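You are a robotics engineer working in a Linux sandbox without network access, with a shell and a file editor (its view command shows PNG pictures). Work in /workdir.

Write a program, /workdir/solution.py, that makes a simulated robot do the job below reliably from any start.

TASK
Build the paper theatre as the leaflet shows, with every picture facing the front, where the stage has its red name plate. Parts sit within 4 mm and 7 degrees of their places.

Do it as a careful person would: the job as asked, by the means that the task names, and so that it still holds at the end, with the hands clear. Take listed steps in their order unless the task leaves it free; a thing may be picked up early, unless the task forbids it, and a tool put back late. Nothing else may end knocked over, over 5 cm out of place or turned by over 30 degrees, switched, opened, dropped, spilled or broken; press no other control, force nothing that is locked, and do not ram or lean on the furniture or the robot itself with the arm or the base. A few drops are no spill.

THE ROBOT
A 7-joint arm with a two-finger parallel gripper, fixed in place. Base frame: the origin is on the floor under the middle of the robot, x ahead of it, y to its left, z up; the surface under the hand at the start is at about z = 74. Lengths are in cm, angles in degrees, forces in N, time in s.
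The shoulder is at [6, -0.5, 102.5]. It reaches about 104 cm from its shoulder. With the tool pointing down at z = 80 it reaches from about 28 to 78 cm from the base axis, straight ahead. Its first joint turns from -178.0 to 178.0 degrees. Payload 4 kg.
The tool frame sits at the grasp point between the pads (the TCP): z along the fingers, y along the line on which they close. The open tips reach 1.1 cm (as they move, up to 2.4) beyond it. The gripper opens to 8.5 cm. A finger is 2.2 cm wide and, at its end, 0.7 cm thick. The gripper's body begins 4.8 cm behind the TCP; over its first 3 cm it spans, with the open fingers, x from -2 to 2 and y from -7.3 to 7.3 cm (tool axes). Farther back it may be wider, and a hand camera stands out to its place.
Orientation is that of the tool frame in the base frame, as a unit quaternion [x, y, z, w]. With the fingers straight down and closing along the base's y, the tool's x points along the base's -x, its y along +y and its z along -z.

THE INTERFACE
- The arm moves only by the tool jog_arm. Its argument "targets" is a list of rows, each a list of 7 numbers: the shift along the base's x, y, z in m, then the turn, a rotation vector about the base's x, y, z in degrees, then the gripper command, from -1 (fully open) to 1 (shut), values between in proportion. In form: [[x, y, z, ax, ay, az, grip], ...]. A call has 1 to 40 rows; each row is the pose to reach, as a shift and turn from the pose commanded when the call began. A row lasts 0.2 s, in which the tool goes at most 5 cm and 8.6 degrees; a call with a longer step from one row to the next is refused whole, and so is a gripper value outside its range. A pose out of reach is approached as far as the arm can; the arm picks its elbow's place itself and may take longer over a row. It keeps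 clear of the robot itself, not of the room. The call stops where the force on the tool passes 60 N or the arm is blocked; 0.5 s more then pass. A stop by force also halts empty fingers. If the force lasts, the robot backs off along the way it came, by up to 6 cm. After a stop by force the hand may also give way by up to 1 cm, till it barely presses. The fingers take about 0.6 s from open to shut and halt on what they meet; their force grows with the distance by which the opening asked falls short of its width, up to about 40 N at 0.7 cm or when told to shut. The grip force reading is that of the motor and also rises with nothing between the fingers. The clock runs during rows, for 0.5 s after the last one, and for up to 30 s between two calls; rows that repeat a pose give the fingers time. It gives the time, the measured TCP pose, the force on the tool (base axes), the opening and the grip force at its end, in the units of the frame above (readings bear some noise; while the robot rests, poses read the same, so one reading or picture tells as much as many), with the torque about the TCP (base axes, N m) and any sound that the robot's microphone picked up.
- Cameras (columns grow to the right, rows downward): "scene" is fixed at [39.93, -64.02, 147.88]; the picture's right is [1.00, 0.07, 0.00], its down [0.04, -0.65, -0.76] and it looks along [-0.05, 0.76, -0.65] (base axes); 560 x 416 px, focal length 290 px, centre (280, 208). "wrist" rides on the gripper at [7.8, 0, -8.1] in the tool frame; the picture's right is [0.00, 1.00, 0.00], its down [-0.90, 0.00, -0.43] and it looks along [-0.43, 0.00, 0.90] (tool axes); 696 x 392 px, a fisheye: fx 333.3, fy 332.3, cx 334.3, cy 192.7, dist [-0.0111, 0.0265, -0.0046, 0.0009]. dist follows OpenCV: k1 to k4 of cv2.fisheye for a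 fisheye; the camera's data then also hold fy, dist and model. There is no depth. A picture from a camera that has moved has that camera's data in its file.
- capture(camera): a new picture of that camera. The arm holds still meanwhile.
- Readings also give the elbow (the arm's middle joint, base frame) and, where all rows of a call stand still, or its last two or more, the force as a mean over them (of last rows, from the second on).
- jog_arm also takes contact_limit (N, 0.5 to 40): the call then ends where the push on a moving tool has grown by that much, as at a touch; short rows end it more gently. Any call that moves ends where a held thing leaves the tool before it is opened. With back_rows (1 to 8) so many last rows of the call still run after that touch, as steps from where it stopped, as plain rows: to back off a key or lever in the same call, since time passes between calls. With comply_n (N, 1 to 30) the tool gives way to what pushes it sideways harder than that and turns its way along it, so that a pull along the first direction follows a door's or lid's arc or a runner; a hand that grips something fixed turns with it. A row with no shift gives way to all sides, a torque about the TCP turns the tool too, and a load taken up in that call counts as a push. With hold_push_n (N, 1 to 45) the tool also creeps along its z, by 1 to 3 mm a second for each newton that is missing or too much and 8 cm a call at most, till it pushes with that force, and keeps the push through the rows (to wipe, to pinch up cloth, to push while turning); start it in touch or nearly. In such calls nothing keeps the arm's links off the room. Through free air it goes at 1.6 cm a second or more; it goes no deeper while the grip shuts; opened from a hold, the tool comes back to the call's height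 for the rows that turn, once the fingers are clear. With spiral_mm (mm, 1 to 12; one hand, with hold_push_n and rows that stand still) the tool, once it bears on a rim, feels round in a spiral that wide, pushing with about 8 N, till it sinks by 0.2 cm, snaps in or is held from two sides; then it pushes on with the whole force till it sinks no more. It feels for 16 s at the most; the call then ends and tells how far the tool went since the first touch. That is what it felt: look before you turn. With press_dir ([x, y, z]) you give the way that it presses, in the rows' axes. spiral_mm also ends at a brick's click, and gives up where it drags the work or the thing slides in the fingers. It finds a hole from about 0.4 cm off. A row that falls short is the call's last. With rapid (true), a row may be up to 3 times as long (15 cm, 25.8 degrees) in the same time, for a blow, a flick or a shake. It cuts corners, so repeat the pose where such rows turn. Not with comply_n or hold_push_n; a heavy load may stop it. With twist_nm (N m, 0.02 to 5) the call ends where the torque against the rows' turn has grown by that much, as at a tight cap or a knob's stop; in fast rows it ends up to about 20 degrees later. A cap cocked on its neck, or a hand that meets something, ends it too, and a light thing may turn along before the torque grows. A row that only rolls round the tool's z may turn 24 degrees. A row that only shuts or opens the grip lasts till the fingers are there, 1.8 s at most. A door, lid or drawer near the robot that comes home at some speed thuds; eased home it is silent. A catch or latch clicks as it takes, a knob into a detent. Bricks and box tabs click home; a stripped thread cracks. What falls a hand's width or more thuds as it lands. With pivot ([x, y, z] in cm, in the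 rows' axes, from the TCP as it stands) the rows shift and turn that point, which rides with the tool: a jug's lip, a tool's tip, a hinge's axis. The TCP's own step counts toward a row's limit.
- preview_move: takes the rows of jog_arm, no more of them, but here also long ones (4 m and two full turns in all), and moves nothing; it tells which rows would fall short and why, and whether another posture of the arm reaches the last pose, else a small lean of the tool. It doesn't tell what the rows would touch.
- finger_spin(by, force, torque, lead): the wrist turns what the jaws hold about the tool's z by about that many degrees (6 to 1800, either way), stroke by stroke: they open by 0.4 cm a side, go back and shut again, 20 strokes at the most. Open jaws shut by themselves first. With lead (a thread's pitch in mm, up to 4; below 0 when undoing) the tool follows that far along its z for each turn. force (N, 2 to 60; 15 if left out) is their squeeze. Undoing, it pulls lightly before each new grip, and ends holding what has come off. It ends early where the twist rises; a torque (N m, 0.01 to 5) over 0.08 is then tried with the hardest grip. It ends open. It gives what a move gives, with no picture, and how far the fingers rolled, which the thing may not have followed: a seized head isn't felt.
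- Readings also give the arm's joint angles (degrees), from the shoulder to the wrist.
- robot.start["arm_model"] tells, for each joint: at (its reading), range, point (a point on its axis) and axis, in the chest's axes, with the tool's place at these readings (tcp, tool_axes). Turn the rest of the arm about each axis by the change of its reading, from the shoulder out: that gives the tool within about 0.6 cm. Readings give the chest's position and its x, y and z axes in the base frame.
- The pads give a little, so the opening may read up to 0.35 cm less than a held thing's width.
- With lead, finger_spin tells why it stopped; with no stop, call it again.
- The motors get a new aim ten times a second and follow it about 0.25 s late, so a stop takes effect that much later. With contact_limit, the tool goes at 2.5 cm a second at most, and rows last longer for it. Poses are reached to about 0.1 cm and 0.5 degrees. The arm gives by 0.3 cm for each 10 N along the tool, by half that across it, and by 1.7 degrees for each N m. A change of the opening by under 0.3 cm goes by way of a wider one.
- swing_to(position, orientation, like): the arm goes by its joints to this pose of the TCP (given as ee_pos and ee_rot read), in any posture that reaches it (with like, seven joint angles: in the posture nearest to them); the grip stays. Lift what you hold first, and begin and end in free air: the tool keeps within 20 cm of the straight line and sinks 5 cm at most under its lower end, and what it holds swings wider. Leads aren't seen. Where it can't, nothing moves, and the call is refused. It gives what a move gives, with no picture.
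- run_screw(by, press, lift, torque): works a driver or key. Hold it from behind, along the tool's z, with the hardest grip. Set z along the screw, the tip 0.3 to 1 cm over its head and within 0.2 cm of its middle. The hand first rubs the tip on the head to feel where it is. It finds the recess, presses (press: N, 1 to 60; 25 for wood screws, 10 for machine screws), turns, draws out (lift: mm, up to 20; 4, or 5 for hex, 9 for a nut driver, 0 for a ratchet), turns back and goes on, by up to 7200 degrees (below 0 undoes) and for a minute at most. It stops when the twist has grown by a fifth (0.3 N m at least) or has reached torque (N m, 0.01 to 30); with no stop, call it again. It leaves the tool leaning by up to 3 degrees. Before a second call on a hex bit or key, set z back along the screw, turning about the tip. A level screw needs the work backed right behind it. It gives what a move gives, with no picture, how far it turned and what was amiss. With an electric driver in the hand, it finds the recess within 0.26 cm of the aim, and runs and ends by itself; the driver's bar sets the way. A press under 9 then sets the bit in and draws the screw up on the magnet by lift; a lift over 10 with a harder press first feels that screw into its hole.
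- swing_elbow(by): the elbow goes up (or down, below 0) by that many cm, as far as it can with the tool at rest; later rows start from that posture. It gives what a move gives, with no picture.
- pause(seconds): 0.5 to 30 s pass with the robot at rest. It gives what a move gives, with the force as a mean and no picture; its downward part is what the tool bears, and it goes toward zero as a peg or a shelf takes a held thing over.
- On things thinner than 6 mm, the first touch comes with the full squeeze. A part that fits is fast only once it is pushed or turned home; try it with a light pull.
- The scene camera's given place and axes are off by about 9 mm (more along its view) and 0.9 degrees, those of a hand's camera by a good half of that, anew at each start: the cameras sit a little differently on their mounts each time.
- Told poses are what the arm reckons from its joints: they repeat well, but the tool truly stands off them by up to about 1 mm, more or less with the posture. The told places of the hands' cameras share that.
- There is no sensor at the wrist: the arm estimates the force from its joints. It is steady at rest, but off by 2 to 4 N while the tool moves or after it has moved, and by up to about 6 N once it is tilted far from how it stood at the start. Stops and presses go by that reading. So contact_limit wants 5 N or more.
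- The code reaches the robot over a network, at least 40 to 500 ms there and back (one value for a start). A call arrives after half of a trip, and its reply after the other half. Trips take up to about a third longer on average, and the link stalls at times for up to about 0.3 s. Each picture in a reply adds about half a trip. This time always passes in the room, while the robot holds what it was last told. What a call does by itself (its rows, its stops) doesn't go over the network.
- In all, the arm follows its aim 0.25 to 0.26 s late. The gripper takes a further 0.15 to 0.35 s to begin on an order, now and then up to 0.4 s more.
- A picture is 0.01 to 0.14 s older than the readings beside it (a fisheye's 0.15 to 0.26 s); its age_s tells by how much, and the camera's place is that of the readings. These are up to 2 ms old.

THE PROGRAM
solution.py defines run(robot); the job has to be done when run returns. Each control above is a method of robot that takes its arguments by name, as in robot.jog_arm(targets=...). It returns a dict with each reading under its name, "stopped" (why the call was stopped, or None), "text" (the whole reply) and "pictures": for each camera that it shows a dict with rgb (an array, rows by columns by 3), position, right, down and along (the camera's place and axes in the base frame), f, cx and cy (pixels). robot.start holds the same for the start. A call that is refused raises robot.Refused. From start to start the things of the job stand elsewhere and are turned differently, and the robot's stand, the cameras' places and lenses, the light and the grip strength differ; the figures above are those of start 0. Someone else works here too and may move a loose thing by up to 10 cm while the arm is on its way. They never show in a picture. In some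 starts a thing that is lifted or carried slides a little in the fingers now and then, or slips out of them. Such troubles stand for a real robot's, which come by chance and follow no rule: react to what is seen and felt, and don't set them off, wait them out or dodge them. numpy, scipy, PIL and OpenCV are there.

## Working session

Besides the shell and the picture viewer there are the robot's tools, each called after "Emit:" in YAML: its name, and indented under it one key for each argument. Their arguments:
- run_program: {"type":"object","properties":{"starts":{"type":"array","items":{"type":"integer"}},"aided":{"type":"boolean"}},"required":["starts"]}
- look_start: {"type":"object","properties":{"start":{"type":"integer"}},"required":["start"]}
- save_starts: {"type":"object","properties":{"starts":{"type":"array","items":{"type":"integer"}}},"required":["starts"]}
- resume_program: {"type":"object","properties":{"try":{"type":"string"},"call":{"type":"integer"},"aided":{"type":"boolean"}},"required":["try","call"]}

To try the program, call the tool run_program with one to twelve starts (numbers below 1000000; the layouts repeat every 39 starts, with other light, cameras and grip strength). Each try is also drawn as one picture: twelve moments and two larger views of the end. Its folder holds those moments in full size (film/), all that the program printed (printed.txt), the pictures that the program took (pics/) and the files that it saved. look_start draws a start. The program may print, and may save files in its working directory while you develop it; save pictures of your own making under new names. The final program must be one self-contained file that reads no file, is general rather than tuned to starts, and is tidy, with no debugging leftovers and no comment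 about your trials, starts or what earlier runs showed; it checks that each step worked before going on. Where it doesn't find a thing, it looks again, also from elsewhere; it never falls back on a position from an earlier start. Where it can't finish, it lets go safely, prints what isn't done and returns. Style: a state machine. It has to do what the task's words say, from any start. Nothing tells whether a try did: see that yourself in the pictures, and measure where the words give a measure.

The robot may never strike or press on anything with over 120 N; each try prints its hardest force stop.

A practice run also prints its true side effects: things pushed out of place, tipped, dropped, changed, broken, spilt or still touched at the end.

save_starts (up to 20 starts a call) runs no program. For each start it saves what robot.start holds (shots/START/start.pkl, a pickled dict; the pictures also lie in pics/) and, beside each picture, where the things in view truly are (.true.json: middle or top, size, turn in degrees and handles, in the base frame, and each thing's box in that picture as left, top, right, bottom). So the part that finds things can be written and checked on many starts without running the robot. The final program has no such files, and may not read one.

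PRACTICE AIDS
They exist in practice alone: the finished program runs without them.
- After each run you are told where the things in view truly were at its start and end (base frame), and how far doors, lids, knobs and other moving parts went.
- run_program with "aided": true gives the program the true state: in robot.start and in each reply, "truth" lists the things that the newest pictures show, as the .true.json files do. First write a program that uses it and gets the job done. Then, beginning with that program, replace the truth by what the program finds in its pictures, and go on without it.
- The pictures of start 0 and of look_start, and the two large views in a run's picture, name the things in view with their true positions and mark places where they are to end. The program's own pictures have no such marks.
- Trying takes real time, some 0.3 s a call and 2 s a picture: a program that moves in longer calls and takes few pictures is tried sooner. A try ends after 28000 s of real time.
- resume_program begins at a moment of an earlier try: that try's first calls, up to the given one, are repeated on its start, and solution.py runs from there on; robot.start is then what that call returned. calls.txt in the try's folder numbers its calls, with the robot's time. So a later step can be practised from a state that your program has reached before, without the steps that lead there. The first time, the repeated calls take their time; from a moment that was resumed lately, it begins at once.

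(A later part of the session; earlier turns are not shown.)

```bash
cd /workdir && cat src/c_vision.py src/d_arm.py
```

```text
# ------------------------------------------------------------------ seeing


def told_mount():
    """The wrist camera's nominal pose in the tool frame."""
    T = pose((7.78, 0, -8.1))
    T[:3, :3] = np.array([(0, 1, 0), (-0.90269, 0, -0.4303), (-0.4303, 0, 0.90269)]).T
    return T


def told_tool_axes(picture):
    """The tool's axes as the camera's data give them, which is finer than the readings do."""
    axes = np.array([picture["right"], picture["down"], picture["along"]], float).T
    return Rotation.from_matrix(axes @ told_mount()[:3, :3].T).as_matrix()


class View:
    """A picture of the wrist camera.  `mount` is shared by all views and gets calibrated."""

    def __init__(self, picture, tool, opening, mount):
        self.lens, self.tool, self.opening, self.mount = picture, tool, opening, mount
        rgb = picture["rgb"].astype(np.float32)
        self.rgb = rgb * (200 / max(np.percentile(rgb.max(2), 85), 30))
        pixels = self.rgb[::4, ::4].reshape(-1, 3)
        palest = pixels.min(1)
        self.white = pixels[palest >= np.percentile(palest, 92)].mean(0)
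        self.hand = [(block, tool @ block.place) for block in
                     (box(*ranges) for ranges in [PALM, *finger_blocks(opening)])]

    @property
    def camera(self):
        return self.tool @ self.mount

    def project(self, points, camera=None):
        p = at(inv(self.camera if camera is None else camera), points)
        radius = np.hypot(p[..., 0], p[..., 1]) + 1e-9
        angle = np.minimum(np.arctan2(radius, p[..., 2]), 1.5)
        bent = angle * np.polyval([*np.asarray(self.lens["dist"])[::-1], 1], angle ** 2) / radius
        return np.stack([self.lens["f"] * bent * p[..., 0] + self.lens["cx"],
                         self.lens["fy"] * bent * p[..., 1] + self.lens["cy"]], -1)

    def shows(self, points, solids=(), margin=0.08):
        """Which of these points are in the picture and hidden by neither the hand nor the solids.
        With None for the solids, the hand hides nothing either."""
        uv = self.project(points)
        rows, columns = self.rgb.shape[:2]
        seen = (uv > 4).all(1) & (uv < (columns - 5, rows - 5)).all(1)
        seen &= np.hypot(uv[:, 0] - self.lens["cx"], uv[:, 1] - self.lens["cy"]) < 1.04 * self.lens["f"]
        eye = self.camera[:3, 3]
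        for group, gap in ((self.hand, 0.25), (solids, margin)) if solids is not None else ():
            for solid, T in group:
                if seen.any():
                    back = inv(T)
                    seen[seen] = ~solid.blocks(at(back, eye), at(back, points[seen]), gap)
        return seen

    def colours(self, points):
        return bilinear(self.rgb, self.project(points))


class Trace:
    """The model edges that one view shows, and how strong an edge the picture has beside each."""

    STEP = 0.5

    def __init__(self, view, edges, T, solids, reach):
        placed = shifted(T, edges)
        sight = unit(view.camera[:3, 3] - placed[:, 0])
        facing = np.maximum((sight * placed[:, 2]).sum(1), (sight * placed[:, 3]).sum(1)) > 0.12
        keep = facing & (np.abs((sight * placed[:, 1]).sum(1)) < 0.96)
        keep[keep] = view.shows(placed[keep, 0], solids)
        self.view, self.edges, placed = view, edges[keep], placed[keep]
        self.uv = view.project(placed[:, 0])
        along = unit(view.project(placed[:, 0] + 0.01 * placed[:, 1]) - self.uv)
        self.normal = along[:, ::-1] * (-1, 1)
        pad = 8
        offsets = np.arange(-round(reach / self.STEP) - pad, round(reach / self.STEP) + pad + 1) * self.STEP
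        spots = self.uv[:, None] + offsets[:, None] * self.normal[:, None]
        profile = sum(bilinear(view.rgb, spots + k * along[:, None]) for k in (-1.5, -0.5, 0.5, 1.5)) / 4
        steps = np.linalg.norm(gaussian_filter1d(profile, 1.4, axis=1, order=1), axis=2)
        grooves = 3 * np.maximum(gaussian_filter1d(profile.mean(2), 3.0, axis=1, order=2), 0)
        self.strength = np.where(self.edges[:, 4, :1] > 0, grooves, steps)[:, pad:-pad]
        self.offsets = offsets[pad:-pad]

    def peaks(self):
        """For each sample: how far off the picture's edge lies (pixels), and how clear it is (0 to 1)."""
        s = self.strength
        crest = (s[:, 1:-1] >= s[:, :-2]) & (s[:, 1:-1] > s[:, 2:])
        nearness = np.exp(-0.5 * (self.offsets[1:-1] / self.offsets[-1]) ** 2 * 2)
        best = (np.sqrt(s[:, 1:-1]) * crest * nearness).argmax(1)
        row = np.arange(len(s))
        a, b, c = s[row, best], s[row, best + 1], s[row, best + 2]
        offset = self.offsets[best + 1] + np.clip(0.5 * (a - c) / np.minimum(a - 2 * b + c, -1e-6), -1, 1) * self.STEP
        return offset, crest[row, best] * b ** 2 / (b ** 2 + 3.0 ** 2)

    def slide(self, T, camera=None):
        """How far each sample moves across its edge if the thing stood at T (pixels)."""
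        return ((self.view.project(at(T, self.edges[:, 0]), camera) - self.uv) * self.normal).sum(1)


def nudged(T, change):
    return T @ pose(change[:3], change[3:])


def robust_step(jacobian, offset, clarity, spread, drift, scale):
    """The change that best explains the offsets.  `spread` is what is expected of each
    unknown beforehand (0 keeps it fixed) and `drift` how far it has gone already."""
    free = spread > 0
    J, prior = jacobian[:, free], 1 / spread[free] ** 2
    change = np.zeros(J.shape[1])
    for width in scale * np.array([2, 1.5, 1, 1, 1]):
        weight = clarity / (1 + ((offset - J @ change) / width) ** 2) ** 2
        information = J.T @ (J * weight[:, None]) + np.diag(prior)
        change = np.linalg.solve(information, J.T @ (weight * offset) - prior * drift[free])
    full = np.zeros(len(spread))
    full[free] = change
    return full


class Fit:
    """A pose found in pictures.  `match` is the share of the `count` edge samples in view that agree
    with it, and `support` that share among those which tell its place along x, y and z."""

    def __init__(self, T, match=0.0, count=0, support=(0, 0, 0)):
        self.pose, self.match, self.count, self.support = T, match, count, support


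FLAT = (1.0, 1.0, 0, 0, 0, 3.0)


def level_spread(T, rise=0.0, tilt=0.0):
    """Like FLAT, for a thing that lies on any of its faces and may be a little raised or tilted."""
    up = np.abs(T[2, :3]) > 0.75
    return np.concatenate([np.where(up, rise, 1.0), np.where(up, 3.0, tilt)])


def seek(edges, T, views, solids, shift, turn):
    """The pose, within this shift and turn on the table, at which most edges meet the picture's."""
    about = lambda x, y, yaw: pose(T[:3, 3] + (x, y, 0)) @ pose(turn=(0, 0, yaw)) @ pose(-T[:3, 3]) @ T
    pixel = min(np.linalg.norm(view.camera[:3, 3] - T[:3, 3]) for view in views) / views[0].lens["f"]
    size = np.linalg.norm(edges[:, 0], axis=1).max()
    cell = max(1.5 * pixel, shift / 10)
    grid = np.stack(np.meshgrid(*(np.linspace(-span, span, 2 * int(np.ceil(span / step)) + 1) for span, step in
                                  ((shift, cell), (shift, cell), (turn, np.degrees(1.4 * cell / size))))), -1)
    grid = grid.reshape(-1, 3).astype(np.float32)
    total = np.zeros(len(grid), np.float32)
    for view in views:
        trace = Trace(view, edges[::1 + len(edges) // 900], T, solids, 1.3 * (shift + size * np.radians(turn)) / pixel)
        if not len(trace.uv):
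            continue
        score = trace.strength / (trace.strength + 5.0)
        score = maximum_filter1d(score - uniform_filter1d(score, 21, axis=1), int(2 * cell / pixel) | 1, axis=1)
        slopes = np.array([trace.slide(about(*step)) / 0.05 for step in 0.05 * np.eye(3)], np.float32)
        index = np.clip(grid @ slopes / Trace.STEP + score.shape[1] / 2, 0, score.shape[1] - 1).astype(np.int32)
        total += score[np.arange(len(score)), index].sum(1)
    return about(*grid[total.argmax()])


def fit(edges, T, views, solids, spread=FLAT, reaches=(5, 3, 2)):
    """Brings the model's edges onto the pictures', starting from the pose T.
    `solids` is a function that gives what may hide them while the thing stands at a pose."""
    spread, drift = np.array(spread, float), np.zeros(6)
    for reach in reaches:
        traces = [Trace(view, edges, T, solids(T), reach) for view in views]
        traces = [trace for trace in traces if len(trace.uv)]
        if sum(len(trace.uv) for trace in traces) < 8:
            return Fit(T)
        offset, clarity = np.concatenate([trace.peaks() for trace in traces], 1)
        jacobian = np.array([np.concatenate([trace.slide(nudged(T, step)) for trace in traces]) / 0.02
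                             for step in 0.02 * np.eye(6)]).T
        change = robust_step(jacobian, offset, clarity, spread, drift, reach / 2.2)
        T, drift = nudged(T, change), drift + change
    agree = clarity * (np.abs(offset - jacobian @ change) < 1.0)
    leverage = jacobian[:, :3] ** 2
    return Fit(T, agree.mean(), len(agree), agree @ leverage / (leverage.sum(0) + 1e-9))


FINGER_GAP = line((1.1, 0, -0.6), (1.1, 0, 2.0), 0.05, (1, 0, 0), (1, 0, 0), groove=True)


def calibrate(mount, edges, T, views, solids):
    """Adjusts the camera's mount, in place, till all views agree on the thing's pose and on where
    the shut fingers meet.  Each view may be a little off its told pose.  Gives the thing's pose."""
    alone = [max((fit(edges, seek(edges, pose((0, 0, z)) @ T, [view], [], 2.0, 3.0), [view], solids,
                      (1, 1, 1, 0.5, 0.5, 2), (7, 5, 3, 2)) for z in (-1.4, 0, 1.4)), key=lambda own: own.match)
             for view in views]
    traces = [Trace(view, edges, own.pose, solids(own.pose), 2) for view, own in zip(views, alone) if own.match > 0.45]
    if len(traces) < 5:
        return Fit(T)
    views = [trace.view for trace in traces]
    spread = np.array([*FLAT, 1.0, 1.0, 1.0, 0.6, 0.6, 0.6] + [0.06] * 6 * len(views))
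    drift, steps = np.zeros(len(spread)), 0.02 * np.eye(6)
    for scale in (20, 8, 3, 1.5, 1, 0.9, 0.9):
        offset, clarity, jacobian = [], [], []
        for i, view in enumerate(views):
            own = Trace(view, edges, T, solids(T), 2.5) if scale <= 1 else traces[i]
            gap = [Trace(view, FINGER_GAP, view.tool, None, 4)] if scale <= 1 and view.opening < 0.1 else []
            for trace, place in zip([own] + gap, (T, view.tool)):
                now, (found, clear) = trace.slide(place), trace.peaks()
                rows = np.zeros((len(now), len(spread)))
                rows[:, 6:12] = np.array([trace.slide(place, nudged(view.camera, step)) - now for step in steps]).T / 0.02
                if trace is own:
                    rows[:, :6] = np.array([trace.slide(nudged(T, step)) - now for step in steps]).T / 0.02
                    rows[:, 12 + 6 * i:18 + 6 * i] = rows[:, 6:12]
                offset, clarity, jacobian = offset + [found - now], clarity + [clear], jacobian + [rows]
        offset, clarity, jacobian = map(np.concatenate, (offset, clarity, jacobian))
        change = robust_step(jacobian, offset, clarity, spread, drift, scale)
        T, drift = nudged(T, change[:6]), drift + change
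        mount[:] = nudged(mount, change[6:12])
        for view, slip in zip(views, change[12:].reshape(-1, 6)):
            view.tool = nudged(view.camera, slip) @ inv(mount)
    agree = clarity * (np.abs(offset - jacobian @ change) < 1.0)
    return Fit(T, agree.mean(), len(agree))


def woodiness(colours):
    """High on the yellow wood of stage and boards, low on the table.  Colours are relative to white."""
    yellow = np.log(colours[..., :2].mean(-1) / colours[..., 2])
    return np.clip((yellow - 0.06) / 0.3, 0, 1) * np.clip(colours[..., 0] / 0.25 - 0.6, 0, 1)


def beam_look(colours):
    """High on things that are darker than what lies on both sides of them, the more so if narrow and reddish."""
    red, green, blue = np.moveaxis(np.log(colours), -1, 0)
    strokes = [cv2.line(np.zeros((49, 49), np.uint8), 24 - end, 24 + end, 1)
               for end in np.round([24 * heading(angle) for angle in range(0, 180, 12)]).astype(int)]
    near = cv2.morphologyEx(green, cv2.MORPH_CLOSE, cv2.getStructuringElement(cv2.MORPH_ELLIPSE, (13, 13)))
    far = np.max([cv2.morphologyEx(green, cv2.MORPH_CLOSE, stroke) for stroke in strokes], axis=0)
    dark = np.clip((near - green) / 0.6, 0, 1) + np.clip((far - green) / 0.6, 0, 1) * np.clip((far + 0.6) / 0.3, 0, 1)
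    return dark / 2 * np.clip(0.35 + (red - green - 0.4 * (green - blue)) / 0.15, 0.2, 1)


class Plan:
    """A feature of the views' colours, laid flat on a level plane, for coarse searches."""

    SCALE = 2.5
    LOW, HIGH = np.array([-15.0, -75.0]), np.array([110.0, 95.0])

    def __init__(self, views, z, feature, solids=()):
        x, y = np.meshgrid(*(np.arange(low, high, 1 / self.SCALE) for low, high in zip(self.LOW, self.HIGH)))
        points = np.stack([x, y, np.full(x.shape, z)], -1)
        total, weights = np.zeros(x.shape, np.float32), np.zeros(x.shape, np.float32)
        for view in views:
            colours = bilinear(cv2.GaussianBlur(view.rgb, (0, 0), 0.8), view.project(points)) / view.white + 0.02
            coarse = points[::2, ::2]
            seen = view.shows(coarse.reshape(-1, 3), solids).reshape(coarse.shape[:2])
            weight = seen * unit(view.camera[:3, 3] - coarse)[..., 2] ** 6
            weight = cv2.resize(weight.astype(np.float32), x.shape[::-1], interpolation=cv2.INTER_NEAREST)
            total += weight * feature(colours)
            weights += weight
        self.seen = (weights > 0.02).astype(np.float32)
        self.value = self.seen * total / (weights + 1e-9)

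    def rectangles(self, size, band, count):
        """Places (score, x, y, yaw) where the feature steps down across all of a rectangle's outline."""
        reach = int((np.hypot(*size) / 2 + band) * self.SCALE) + 1
        x, y = np.meshgrid(*[np.arange(-reach, reach + 1) / self.SCALE] * 2)

        def mean(image, kernel):
            return cv2.filter2D(image, -1, kernel / kernel.sum(), borderType=cv2.BORDER_CONSTANT)

        best, best_yaw = np.zeros_like(self.value), np.zeros_like(self.value)
        for yaw in np.arange(0, 180, 4.0):
            c, s = np.cos(np.radians(yaw)), np.sin(np.radians(yaw))
            gap = np.maximum(np.abs(c * x + s * y) - size[0] / 2, np.abs(c * y - s * x) - size[1] / 2)
            inner, outer = (np.clip((band / 2 - np.abs(gap + side * band / 2)) * self.SCALE + 0.5, 0, 1)
                            .astype(np.float32) for side in (1, -1))
            share = [np.maximum(mean(self.seen, kernel), 1e-3) for kernel in (inner, outer)]
            score = mean(self.value, inner) / share[0] - mean(self.value, outer) / share[1]
            score *= np.clip(share[0] * 2 - 0.8, 0, 1) * np.clip(share[1] * 3 - 0.6, 0, 1)
            best_yaw[score > best] = yaw
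            best = np.maximum(best, score)
        found = []
        while len(found) < count and best.max() > 0.05:
            row, column = np.unravel_index(best.argmax(), best.shape)
            found.append((best[row, column], *(self.LOW + np.array([column, row]) / self.SCALE), best_yaw[row, column]))
            centre, radius = (int(column), int(row)), int(min(4.0, size[1] + 0.3) * self.SCALE)
            stretch = radius if size[1] > 4 else int(size[0] / 3 * self.SCALE)
            cv2.ellipse(best, centre, (stretch, radius), float(best_yaw[row, column]), 0, 360, 0, -1)
        return found


# ------------------------------------------------------------------ the arm

DOWN = pose(turn=(0, 180, 0))
SHOULDER = np.array([5.96, -0.54, 102.48])
WRIST_BACK = 30.95
UPPER_ARM, FOREARM = 42.07, 31.44
REACH = 72.9


def tool_pose(place, yaw, lean=(0, 0)):
    """The tool pointing down, turned by yaw, with its tip then swung toward the level vector `lean`."""
    return pose(place, (lean[1], -lean[0], 0)) @ pose(turn=(0, 0, yaw)) @ DOWN


def lean_and_yaw(T):
    level = T[:2, 2]
    lean = unit(level) * np.degrees(np.arctan2(np.linalg.norm(level), -T[2, 2]))
    return lean, yaw_of(pose(turn=(-lean[1], lean[0], 0)) @ T @ DOWN)


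def raised(T, height):
    return pose((0, 0, height)) @ T


def wrist_of(T):
    """The wrist's place as seen from the shoulder."""
    return T[:3, 3] - WRIST_BACK * T[:3, 2] - SHOULDER


def bearing(T):
    x, y, _ = wrist_of(T)
    return float(np.degrees(np.arctan2(y, x)))


def joints_for(T):
    """The joint angles that reach this pose with the elbow up."""
    wrist = wrist_of(T)
    span = min(np.linalg.norm(wrist), UPPER_ARM + FOREARM - 1e-3)
    corner = lambda a, b, opposite: np.degrees(np.arccos(np.clip((a * a + b * b - opposite ** 2) / (2 * a * b), -1, 1)))
    shoulder = np.degrees(np.arctan2(np.hypot(*wrist[:2]), wrist[2])) - corner(UPPER_ARM, span, FOREARM)
    elbow = 180 - corner(UPPER_ARM, FOREARM, span)
    R = (inv(pose(turn=(0, 0, bearing(T))) @ pose(turn=(0, shoulder + elbow, 0))) @ T)[:3, :3]
    twist, bend, roll = np.degrees([np.arctan2(R[1, 2], R[0, 2]), np.arccos(np.clip(R[2, 2], -1, 1)),
                                    np.arctan2(R[2, 1], -R[2, 0])])
    return [float(angle) for angle in (bearing(T), shoulder, 0, elbow, -twist, bend, wrap(180 - roll))]


def strain(T):
    """How awkward this pose is for the arm; infinite where it is out of reach."""
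    _, _, _, elbow, twist, bend, roll = joints_for(T)
    total = 0.0
    for value, easy, limit in ((np.linalg.norm(wrist_of(T)), 69.5, REACH), (elbow, 125, 140), (bend, 100, 113),
                               (-bend, -35, -14), (abs(twist), 60, 110), (abs(roll), 145, 169)):
        if value > limit:
            return np.inf
        total += 2 * (max(value - easy, 0) / (limit - easy)) ** 2
    return total


def within_reach(T, spare=0.0):
    """This pose with the tool leant outward as far as the arm needs it to be."""
    outward = unit(T[:2, 3] - SHOULDER[:2])
    for _ in range(60):
        if np.linalg.norm(wrist_of(T)) <= REACH + 0.2 - spare and joints_for(T)[5] <= 114 - 5 * spare:
            break
        T = pose(T[:3, 3], (0.75 * outward[1], -0.75 * outward[0], 0)) @ pose(-T[:3, 3]) @ T
    return T


def plumb_line(T, height):
    """Poses from this one straight up to a height of the TCP."""
    rise = height - T[2, 3]
    parts = np.linspace(0, rise, int(rise / 4.4) + 2)[1:] if rise > 0 else []
    return [within_reach(raised(T, part), min(part / 15, 0.7)) for part in parts]


def turned_like(T, place):
    """The tool pointing down at a place, with the yaw that it has at T or the nearest that the last joint allows."""
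    level = tool_pose(place, lean_and_yaw(T)[1])
    roll = joints_for(T)[6] + wrap(joints_for(level)[6] - joints_for(T)[6])
    return level @ pose(turn=(0, 0, roll - np.clip(roll, -160, 160)))


class Blocked(Exception):
    """The arm met something, or fell short of its goal."""


class Slipped(Exception):
    """The held thing has left the fingers."""


class Arm:
    """Moves the tool between poses and keeps the last readings."""

    DEAD_BAND = 0.45

    def __init__(self, robot):
        self.robot, self.reading = robot, robot.start
        self.opening = FULL_OPENING
        self.held_width = None
        self.mount = told_mount()

    @property
    def pose(self):
        T = pose(self.reading["ee_pos"])
        T[:3, :3] = Rotation.from_quat(self.reading["ee_rot"]).as_matrix()
        return T

    @property
    def width(self):
        return self.reading["width"]

    def take(self, reading):
        """Keeps a reply, and checks that what was held is still there."""
        self.reading = reading
        if self.held_width and (self.width < 0.45 * self.held_width or "left the tool" in (reading["stopped"] or "")):
            self.held_width = None
            raise Slipped()

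    def look(self):
        picture = self.robot.capture(camera="wrist")["pictures"]["wrist"]
        tool = self.pose
        tool[:3, :3] = told_tool_axes(picture)
        return View(picture, tool, self.width, self.mount)

    def path(self, goals, step, turn_step):
        """Poses on the way through the goals, rolling the way round that the last joint allows."""
        poses, here = [], self.pose
        for goal in goals:
            (lean, yaw), (new_lean, new_yaw) = lean_and_yaw(here), lean_and_yaw(goal)
            turn = wrap(new_yaw - yaw)
            if abs(turn) > 12 or np.linalg.norm(goal[:3, 3] - here[:3, 3]) > 8:
                roll = joints_for(goal)[6] - joints_for(here)[6] + wrap(bearing(goal) - bearing(here))
                turn = roll + wrap(turn - roll)
            shift, sway = goal[:3, 3] - here[:3, 3], new_lean - lean
            swept = np.hypot(turn, np.linalg.norm(sway)) * (1 + np.linalg.norm([lean, new_lean], axis=1).max() / 250)
            count = int(np.ceil(max(np.linalg.norm(shift) / step, swept / turn_step, 1e-3)))
            poses += [tool_pose(here[:3, 3] + share * shift, yaw + share * turn, lean + share * sway)
                      for share in np.arange(1, count + 1) / count]
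            here = goal
        return poses

    def jog(self, poses, **options):
        """Runs through these poses and tells whether nothing stopped the tool."""
        origin, grip = self.pose, 1 - 2 * self.opening / FULL_OPENING
        for first in range(0, len(poses), 40):
            part = poses[first:first + 40]
            rows = [[*((T[:3, 3] - origin[:3, 3]) / 100).tolist(), *turn_of(T @ inv(origin)).tolist(), grip] for T in part]
            self.take(self.robot.jog_arm(targets=rows, **options))
            origin = part[-1]
            if self.reading["stopped"]:
                return False
            if np.linalg.norm(self.pose[:3, 3] - origin[:3, 3]) > 1.5:
                raise Blocked()
        return True

    def move(self, *goals, step=4.5):
        """Goes through the goals in free air, and comes to rest."""
        poses = self.path(goals, step, 8.0)
        if not self.jog(poses + poses[-1:] * 2):
            raise Blocked()

    def feel(self, *goals, limit=10.0, step=0.5):
        """Goes slowly through the goals, and tells whether it got there without a touch."""
        poses = self.path(goals, step, 4.0)
        return self.jog(poses + poses[-1:], contact_limit=limit)

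    def followable(self, goal, point):
        """The goal without a turn too small for the joints to follow, but with this point of the tool in its place."""
        if np.linalg.norm(turn_of(goal @ inv(self.pose))) < self.DEAD_BAND:
            return pose(at(goal, point) - at(self.pose, point)) @ self.pose
        return goal

    def set_fingers(self, *openings):
        """Brings the fingers to these openings, one after the other."""
        self.opening = float(min(openings[-1], FULL_OPENING))
        rows = [[0.0] * 6 + [float(1 - 2 * min(opening / FULL_OPENING, 1))] for opening in openings]
        self.take(self.robot.jog_arm(targets=rows))

    def swing(self, T):
        """Goes to a pose in free air, into the posture with the elbow up."""
        self.take(self.robot.swing_to(position=T[:3, 3].tolist(), like=joints_for(T),
                                      orientation=Rotation.from_matrix(T[:3, :3]).as_quat().tolist()))

    def lift_elbow(self):
        if abs(self.reading["joint angles"][2]) > 30:
            self.take(self.robot.swing_elbow(by=15.0))
```

```bash
cd /workdir && cat src/e_find.py src/f_plan.py
```

```text
# ------------------------------------------------------------------ finding things


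def nearest(views, place, count):
    """The views that look most steeply and closely at a place."""
    place = np.array(place, float)[None]
    seeing = [view for view in views if view.shows(place)[0]]
    return sorted(seeing, key=lambda view: np.linalg.norm((view.camera[:3, 3] - place[0]) * (1, 1, 0.5)))[:count]


def refit(world, thing, views, shift=0.0, focus=(0, 0, 0)):
    """Where the stage or a board stands, if that is within about `shift` of where it is thought to be.
    The pose is level, and truest at the point `focus` of the thing."""
    edges, solids, T = world.edges(thing), world.hiders(thing), raised(thing.pose, TABLE_Z - thing.pose[2, 3])
    if shift:
        T = seek(edges, T, views, solids(T), shift, 4 * shift)
    found = fit(edges, T, views, solids, (1, 1, 0.1, 0.1, 0.1, 3), (6, 4, 3, 2))
    level = flat(0, 0, 0, yaw_of(found.pose))
    found.pose = pose(at(found.pose, focus) - at(level, focus)) @ level
    return found


def convincing(found, least=0.5):
    return found.count > 30 and found.match > least and min(found.support[:2]) > 0.7 * least


def refit_beam(world, beam, views):
    """Where a loose beam lies, if that is near where it is thought to be."""
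    solids = world.hiders(beam)
    T = seek(beam.edges, beam.pose, views, solids(beam.pose), 1.2, 7.0)
    askew = np.abs(T[2, :3]).max() < np.cos(np.radians(1.0))
    return fit(beam.edges, T, views, solids, level_spread(T, 0.1 + 0.2 * askew, 2.0 * askew), (6, 4, 3, 2))


def refit_seated(world, thing, views):
    """Where a part sits on the stage, given the play that it has there."""
    T, solids = thing.pose, world.hiders(thing)
    if thing in world.beams:
        edges = np.concatenate([thing.edges, thing.slot])
        starts, spread = [T @ pose((x, 0, 0)) for x in (0, -0.4, 0.4)], (0.5, 0.2, 0.1, 0.2, 0.2, 0.5)
    elif thing is world.crest:
        edges = thing.edges
        starts, spread = [T @ pose((0, y, 0)) for y in (0, -0.4, 0.4)], (0.2, 0.3, 0.05, 0.5, 0.1, 0.5)
    else:
        edges = thing.edges
        starts, spread = [T @ pose(turn=(lean, 0, 0)) for lean in (0, -2, 2)], (0.1, 0.02, 0.05, 2.0, 0.1, 0.1)
    return max((fit(edges, start, views, solids, spread, (4, 3, 2)) for start in starts), key=lambda found: found.match)


def refit_held(world, thing, view):
    """Where a held thing is: it may have shifted and turned between the pads."""
    across = np.abs(thing.local[1, :3]) > 0.7
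    spread = np.concatenate([np.where(across, 0.03, 0.6), np.where(across, 4.0, 0.1)])
    edges = np.concatenate([thing.edges, thing.slot])
    return fit(edges, view.tool @ thing.local, [view], world.hiders(thing), spread, (12, 8, 5, 3, 2))


def find_slab(world, thing, views, calibrated=True):
    """Searches the views for the stage or a board."""
    size = thing.solids[0].high - thing.solids[0].low
    edges, solids = world.edges(thing), world.hiders(thing)
    others = [other for other in (world.stage, *world.boards.values()) if other is not thing and other.pose is not None]
    best = Fit(None)
    for _, x, y, yaw in Plan(views, TABLE_Z + size[2], woodiness).rectangles(size[:2], 1.6, 7):
        chosen = nearest(views, (x, y, TABLE_Z), 3 if calibrated else 1)
        if not chosen or any(np.hypot(*(other.pose[:2, 3] - (x, y))) < 14 for other in others):
            continue
        for turn in range(0, 360, 90):
            T = flat(x, y, TABLE_Z, yaw + turn)
            T = seek(edges, T, chosen, solids(T), 2.4, 6.0)
            found = fit(edges, T, chosen, solids, level_spread(T, 0 if calibrated else 1.0), (4, 3, 2))
            if found.count > 100 and found.match > best.match:
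                best = found
                best.pose[2, 3] = TABLE_Z
    return best


def cut_contrast(beam, T, views, solids):
    """How much darker than the wood beside them the places of a beam's notches and slot look."""
    values = []
    for view in views:
        cuts = shifted(T, beam.grooves)
        facing = (unit(view.camera[:3, 3] - cuts[:, 0]) * cuts[:, 2]).sum(1) > 0.35
        points = cuts[facing, 0] + 0.1 * cuts[facing, 2]
        points = cuts[facing, 0][view.shows(points, solids)]
        if len(points):
            row = np.log(view.colours(points[:, None] + np.arange(-0.7, 0.71, 0.1)[:, None] * T[:3, 0]) + 6)
            beside = np.median(row[:, [0, 1, -2, -1]], axis=1, keepdims=True)
            values.append(np.abs(row[:, 5:10] - beside).mean(2).max(1) - 0.25)
    return np.concatenate(values).sum() / (sum(map(len, values)) + 8) if values else 0.0


def brownness(beam, T, views, solids):
    """The share of a beam's upper face that looks like its dark, reddish wood."""
    points = at(T, [(x, 0, 0) for x in np.arange(-6.5, 6.6, 0.5)])
    points[:, 2] += np.abs(T[2, 1:3]) @ BEAM_SIZE[1:] / 2
    colours = [view.colours(points[seen]) / view.white for view in views if (seen := view.shows(points, solids)).any()]
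    if not colours:
        return 0.0
    red, green, blue = np.log(np.concatenate(colours) + 0.02).T
    return float(np.mean((green < -0.45) & (red - green > 0.08) & (red - green > 0.55 * (green - blue))))


def turned_right(beam, found, views, solids):
    """Turns a beam's pose the way that its cuts show.  The match drops if it does not look like a beam."""
    ways = [found.pose @ pose(turn=turn) for turn in ((0, 0, 0), (180, 0, 0), (0, 180, 0), (0, 0, 180))]
    contrasts = [cut_contrast(beam, T, views, solids(T)) for T in ways]
    found.pose = ways[int(np.argmax(contrasts))]
    signs = (np.diff(np.sort(contrasts))[-1] / 0.06, found.support[0] / 0.45,
             brownness(beam, found.pose, views, solids(found.pose)) / 0.6)
    found.match *= np.prod(np.clip(signs, 0.5, 1))
    return found


def fit_beam(world, beam, x, y, yaw, views, shift):
    """The pose of a beam near this place, upright or on its side, on the table, a board or its rim."""
    solids, best, merit = world.hiders(beam), Fit(None), 0
    ends = at(flat(x, y, 0, yaw), [(reach, 0, 0) for reach in np.linspace(-7, 7, 8)])
    on_board = np.any([(np.abs(at(inv(board.pose), ends)[:, :2]) < np.array(BOARD_SIZE[:2]) / 2 + 0.3).all(1)
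                       for board in world.boards.values()], axis=0)
    shares = (0, 0.5, 1) if on_board.any() and not on_board.all() else (float(on_board[0]),)
    for (roll, height), share in product(((0, BEAM_SIZE[2]), (90, BEAM_SIZE[1])), shares):
        tilted = share == 0.5
        T = flat(x, y, TABLE_Z + share * BOARD_SIZE[2] + height / 2, yaw) @ pose(turn=(roll, 0, 0))
        T = seek(beam.edges, T, views, solids(T), shift, 6 * shift)
        found = fit(beam.edges, T, views, solids, level_spread(T, 0.3 * tilted, 4.0 * tilted), (5, 4, 3, 2))
        if found.count > 30 and found.match - 0.06 * tilted > merit:
            best, merit = found, found.match - 0.06 * tilted
    return turned_right(beam, best, views, solids) if merit else best


def overlap(world, beam, T):
    """The share of a beam's length that would be in the way of other things at this pose."""
    axis = at(T, [(x, 0, 0) for x in np.linspace(-7, 7, 29)])
    return np.mean(np.min([solid.distance(at(inv(P), axis)) for solid, P in world.solids(but=[beam])], axis=0) < 0.25)


def find_beam(world, beam, views):
    """Searches the views for a beam that is not the other one."""
    plan = Plan(views, TABLE_Z + 1.8, beam_look, world.solids(but=[beam, *world.boards.values()]))
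    best = Fit(None)
    for _, x, y, yaw in plan.rectangles((BEAM_SIZE[0], 1.7), 1.0, 12):
        chosen = nearest(views, (x, y, TABLE_Z + 1), 4)
        if chosen and overlap(world, beam, flat(x, y, TABLE_Z + 1.7, yaw)) < 0.4:
            found = fit_beam(world, beam, x, y, yaw, chosen, 1.5)
            if found.match > best.match and overlap(world, beam, found.pose) < 0.15:
                best = found
    return best


def find_leaflet(world, views):
    """Searches behind the stage for the leaflet's rows of pictures."""
    sheet = world.leaflet.solids[0].place
    spots = at(sheet, [[(x + side * (half + 0.9), 0, z) for side in (-1, 1)] + [(x + side * half / 2, 0, z) for side in (-1, 1)]
                       for x, z, half in LEAFLET_PICTURES]).astype(np.float32)
    greys = [np.log(cv2.GaussianBlur(view.rgb.mean(2), (0, 0), 3) + 10) for view in views]
    heading = np.degrees(np.arctan2(*(world.stage.pose[1::-1, 3] - SHOULDER[1::-1])))
    best, score = flat(*world.stage.pose[:3, 3], heading - 90) @ pose((0, 26, 0)), 0
    for across, along, turn, step in ((27, 18, 48, 1.5), (2, 2, 4, 0.4)):
        shifts = np.stack(np.meshgrid(np.arange(-across, across + 0.1, step), np.arange(-along, along + 0.1, step), [0]), -1)
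        shifts = at(best, shifts.reshape(-1, 3)).astype(np.float32)
        yaws, score = yaw_of(best) + np.arange(-turn, turn + 0.1, 2.5 * step), 0
        for yaw in yaws:
            points = shifts[:, None, None] + at(flat(0, 0, 0, yaw), spots)
            contrast = np.zeros(points.shape[:2])
            for view, grey in zip(views, greys):
                values = bilinear(grey, view.project(points))
                seen = view.shows(points[:, :, 2:].mean(2).reshape(-1, 3), None).reshape(contrast.shape)
                contrast += seen * np.clip(values[..., :2].min(2) - values[..., 2:].max(2), -0.05, 0.2)
            totals = contrast.sum(1)
            if totals.max() > score:
                best, score = flat(*shifts[totals.argmax()], yaw), totals.max()
    return Fit(best, score / (0.2 * len(LEAFLET_PICTURES)))


# ------------------------------------------------------------------ planning


def skin(blocks, step):
    """Points on the faces of these blocks."""
    points = []
    for ranges in blocks:
        low, high = np.array(ranges).T
        grid = np.stack(np.meshgrid(*(np.linspace(a, b, int((b - a) / step) + 2) for a, b in ranges)), -1).reshape(-1, 3)
        points.append(grid[((grid == low) | (grid == high)).any(1)])
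    return np.concatenate(points)


BODY = skin([PALM, *WRIST_BLOCKS], 1.4)
TIGHTEST = -0.14


@cache
def hand_cloud(opening):
    """Points on the hand, and the room that each of them needs."""
    blocks = finger_blocks(opening)
    tips = skin([block for block in blocks if block[2][1] > 0], 0.6)
    rest = np.concatenate([skin([block for block in blocks if block[2][1] <= 0], 1.2), BODY])
    return np.concatenate([tips, rest]), np.repeat([0.12, 0.6], [len(tips), len(rest)])


class Obstacles:
    """The table and the things on it, but for one; also these cards to come, in their seats."""

    def __init__(self, world, but, to_come=()):
        placed = world.solids(but=[but]) + [(card.solids[0], world.stage.pose @ card.seat) for card in to_come]
        self.solids = [(solid, inv(T)) for solid, T in placed]
        corners = np.array([at(T, solid.corners) for solid, T in placed])
        self.low, self.high = corners.min(1) - 1.2, corners.max(1) + 1.2

    def clearance(self, T, opening):
        """The room, up to 0.6 cm, that the hand has to spare at this pose and on its way up from it."""
        cloud, room = hand_cloud(round(opening, 1))
        points = at(T, cloud)
        least = min((points[:, 2] - TABLE_Z - room).min(), 0.6)
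        for i in np.flatnonzero(((points.min(0) < self.high) & (points.max(0) > self.low)).all(1)):
            solid, back = self.solids[i]
            near = np.flatnonzero(points[:, 2] < self.high[i, 2])
            near = near[((points[near, :2] > self.low[i, :2]) & (points[near, :2] < self.high[i, :2])).all(1)]
            if len(near) and least > TIGHTEST:
                swept = points[near] + np.array([[(0, 0, 0)], [(0, 0, 3)]])
                least = min(least, (solid.distance(at(back, swept)) - room[near]).min())
        return least


SLACKS = ((2.0, 0.0), (1.2, 0.3), (0.7, 1.0), (0.5, 2.0))
RELEASE_SLACKS = ((1.2, 0.0), (0.7, 0.5))
CARD_LEANS = (0, -1.5, 1.5)


class Grasp:
    """A way to hold a thing: the tool's pose in the thing's frame, and the width between the pads.
    A skewed grasp comes in at a lean, and the pads turn the thing to themselves as they shut."""

    def __init__(self, tool, width, cost, skew=0):
        self.tool, self.width, self.cost = tool, width, cost
        self.entry = pose(turn=(skew, 0, 0)) @ tool
        self.slacks = SLACKS[:1] if abs(skew) > 5 else SLACKS


PAD = np.array([(x, 0, -z) for x in np.linspace(-0.99, 0.99, 10) for z in np.arange(0.1, 3.6, 0.2)])


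def pinch(solid, frame, width, tip, pitch, side):
    """The tool in the x-z plane of `frame`, with the finger tips at `tip` there; also the pads' area on the solid."""
    tips = frame @ pose((tip[0], 0, tip[1]), (0, pitch, 0)) @ pose(turn=(0, 0, side)) @ DOWN
    area = 0.044 * (solid.distance(at(inv(solid.place) @ tips, PAD)) < 0).sum()
    return tips @ pose((0, 0, -tip_reach(width))), area


def card_grasps(card):
    """Grasps round a card's upper edge, the best first."""
    solid, grasps = card.solids[0], []
    heights = np.arange(solid.high[2], 0, -0.05)
    span = max(solid.high[0] - 1.4, 0.5)
    for x in np.linspace(-span, span, 2 * int(np.ceil(span / 1.0)) + 1):
        top = heights[(solid.distance(np.array([(x, 0, z) for z in heights])) < 0).argmax()]
        for pitch, depth, side in product((0, -15, 15, -30, 30, -45, 45), (2.5, 1.8, 3.8, 5.0), (0, 180)):
            tip = np.array((x, top)) - depth * np.array((np.sin(np.radians(pitch)), np.cos(np.radians(pitch))))
            tool, area = pinch(solid, np.eye(4), CARD_THICKNESS, tip, pitch, side)
            if area > 2.2 and solid.distance(at(tool, BODY)).min() > 1.0:
                cost = max(4.6 - area, 0) + 0.3 * abs(x) + abs(pitch) / 15 + 0.4 * max(depth - 2.5, 0)
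                grasps += [Grasp(tool, CARD_THICKNESS, cost + abs(skew), skew) for skew in CARD_LEANS]
    return sorted(grasps, key=lambda grasp: grasp.cost)


def beam_grasps(beam):
    """Grasps from each of a beam's four long sides, the best first."""
    solid, grasps = beam.solids[0], []
    for roll in (0, 90, 180, 270):
        narrow = roll % 180 == 0
        width, height = BEAM_SIZE[1:] if narrow else BEAM_SIZE[:0:-1]
        frame = pose(turn=(roll, 0, 0))
        for x, pitch, gap, side in product((-6.4, -5.4, -4.0, -2.6, -1.6, 0, 1.5, 4.0, 5.4, 6.4),
                                           (0, -15, 15, -30, 30, -45, 45),
                                           (0.2, 0.6, 1.2) if narrow else (0.2, 0.85), (0, 180)):
            tip = (x, gap - height / 2 + 1.1 * abs(np.sin(np.radians(pitch))))
            tool, area = pinch(solid, frame, width, tip, pitch, side)
            cost = max(3.2 - area, 0) + 0.2 * abs(x + 1.0) + abs(pitch) / 15
            if area > 0.6:
                grasps += [Grasp(tool, width, cost + abs(skew) / 5, skew)
                           for skew in ((0, -12, 12, -24, 24) if narrow and gap > 1 else (0,))]
    return sorted(grasps, key=lambda grasp: grasp.cost)


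def downward(T):
    return T[2, 2] < -0.6


def berth(T, width, slacks, obstacles):
    """The cost of having the tool at this pose, and the opening that suits it."""
    effort = max(strain(T), strain(raised(T, 2.0))) if downward(T) else np.inf
    best = (np.inf, 0)
    for slack, cost in slacks if np.isfinite(effort) else ():
        if cost < best[0]:
            room = obstacles.clearance(T, width + slack)
            if room > TIGHTEST and effort > 0:
                room = min(room, *(obstacles.clearance(P, width + slack) for P in plumb_line(T, T[2, 3] + 12)))
            if room > TIGHTEST:
                best = min(best, (cost + 12 * max(0.5 - room, 0) ** 2, width + slack))
    return effort + best[0], best[1]


class Transfer:
    """One pick and place: `goal` is the thing's pose in the frame of `carrier`, and `depth`
    how far it sinks into a slot there."""

    def __init__(self, thing, grasp, carrier, goal, openings, cost):
        self.thing, self.grasp, self.carrier, self.goal, self.cost = thing, grasp, carrier, goal, cost
        self.pick_opening, self.release_opening = openings
        self.depth = thing.depths[carrier is None or carrier.name != "stage"]


def best_transfer(world, thing, goals):
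    """The easiest way to bring a thing to one of the goals (carrier, pose there, cost), if there is one."""
    obstacles, best, limit = Obstacles(world, thing), None, 40.0
    start, ends = thing.pose, [carrier.pose @ goal for carrier, goal, _ in goals]
    for grasp in thing.grasps if goals else ():
        if grasp.cost + min(cost for _, _, cost in goals) >= limit:
            break
        if not downward(start @ grasp.entry) or not any(downward(end @ grasp.tool) for end in ends):
            continue
        pick, pick_opening = berth(start @ grasp.entry, grasp.width, grasp.slacks, obstacles)
        for (carrier, goal, cost), end in zip(goals, ends):
            if grasp.cost + pick + cost < limit:
                place, release_opening = berth(end @ grasp.tool, grasp.width, RELEASE_SLACKS, obstacles)
                if grasp.cost + pick + cost + place < limit:
                    limit = grasp.cost + pick + cost + place
                    best = Transfer(thing, grasp, carrier, goal, (pick_opening, release_opening), limit)
    return best


def card_transfer(world, card):
    goals = [(world.stage, card.seat @ pose(turn=(lean, 0, 0)), abs(lean)) for lean in CARD_LEANS]
    return best_transfer(world, card, goals)


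def beam_seat(side):
    return flat(side * BEAM_X, BEAM_Y, BEAM_Z, 90)


def posture(T):
    return "upright" if T[2, 2] > 0.8 else "on end" if abs(T[2, 0]) > 0.8 else "fallen"


def onward_cost(beam, T, obstacles):
    """How hard it would be to take a beam from this pose in a way that brings it nearer to its seat."""
    best, fallen = 30.0, posture(T) == "fallen"
    for grasp in beam.grasps:
        detour = 0 if (abs(grasp.tool[0, 2]) > 0.6 if fallen else downward(grasp.tool)) else 8.0
        if grasp.cost + detour < best and (fallen or not detour):
            best = min(best, grasp.cost + detour + berth(T @ grasp.entry, grasp.width, grasp.slacks, obstacles)[0])
    return best


UPRIGHT = [np.eye(4)]
ON_END = [pose(turn=(0, 90, 0)), pose(turn=(0, -90, 0))]


def free_spots(world, beam, turns):
    """Goals for a beam, turned in one of these ways, on the boards where they have the most room."""
    obstacles, spots = Obstacles(world, beam, [card for card in world.cards[:-1] if card.carrier is not world.stage]), []
    solids = [(solid, back) for solid, back in obstacles.solids if solid.high[2] != BOARD_SIZE[2]]
    axis = np.array([(x, 0, 0) for x in np.linspace(-7, 7, 15)])
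    for board, turn, yaw in product(world.boards.values(), turns, (0, 90, 180, 270)):
        R = pose(turn=(0, 0, yaw)) @ turn
        half = np.abs(R[:3, :3]) @ BEAM_SIZE / 2
        spans = np.array(BOARD_SIZE[:2]) / 2 - half[:2] - 1.2
        places = np.array(list(product(*(np.linspace(-span, span, int(span / 0.4) + 1) for span in spans),
                                       [BOARD_SIZE[2] + half[2]])))
        points = at(board.pose, places[:, None] + at(R, axis))
        room = np.min([solid.distance(at(back, points)).min(1) for solid, back in solids], axis=0)
        for _ in range(3):
            best = room.argmax()
            if room[best] > 2.0:
                goal = pose(places[best]) @ R
                spots.append((board, goal, onward_cost(beam, board.pose @ goal, obstacles) + 4.0 / min(room[best], 6.0)))
            room[np.linalg.norm(places - places[best], axis=1) < 6] = 0
    return sorted((spot for spot in spots if spot[2] < 15), key=lambda spot: spot[2])


def beam_aside(world, beam, may_stand):
    """The next step toward having a beam upright on a free spot.  A fallen one gets there by way of its end."""
    if posture(beam.pose) != "fallen":
        return best_transfer(world, beam, free_spots(world, beam, UPRIGHT))
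    rolled = pose(turn=(90 * round(np.degrees(np.arctan2(*beam.pose[2, 1:3])) / 90), 0, 0))
    return (may_stand and best_transfer(world, beam, free_spots(world, beam, ON_END))
            or best_transfer(world, beam, free_spots(world, beam, [rolled])))


def beam_onward(world, beam, seats):
    """The next step toward having a beam in one of these seats."""
    direct = None
    if posture(beam.pose) == "upright":
        direct = best_transfer(world, beam, [(world.stage, seat, 0) for seat in seats])
    if direct and (direct.cost < 4.5 or beam.carrier is not None):
        return direct
    return beam_aside(world, beam, True) or direct


def hemmed_in(world, beam, card):
    """Whether a beam would be much harder to take once this card stands on the stage."""
    now, later = (onward_cost(beam, beam.pose, Obstacles(world, beam, to_come)) for to_come in ([], [card]))
    return later > max(now + 1.5, 4.5)


def next_transfer(world):
    """The next pick and place in the leaflet's order, or one that clears the way for it."""
    card = next(card for card in world.cards if card.carrier is not world.stage)
    loose = [beam for beam in world.beams if beam.carrier is not world.stage]
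    if card is world.crest and loose:
        taken = [np.sign(beam.local[0, 3]) for beam in world.beams if beam not in loose]
        seats = [beam_seat(side) for side in (-1, 1) if side not in taken]
        loose.sort(key=lambda beam: beam.carrier is None)
        return next(filter(None, (beam_onward(world, beam, seats) for beam in loose)), None)
    untouched = sorted((beam for beam in loose if beam.carrier is None),
                       key=lambda beam: np.linalg.norm((beam.pose - card.pose)[:2, 3]))
    early = (beam_aside(world, beam, False) for beam in untouched if hemmed_in(world, beam, card))
    in_the_way = (beam_aside(world, beam, False) for beam in untouched)
    return next(filter(None, early), None) or card_transfer(world, card) or next(filter(None, in_the_way), None)
```

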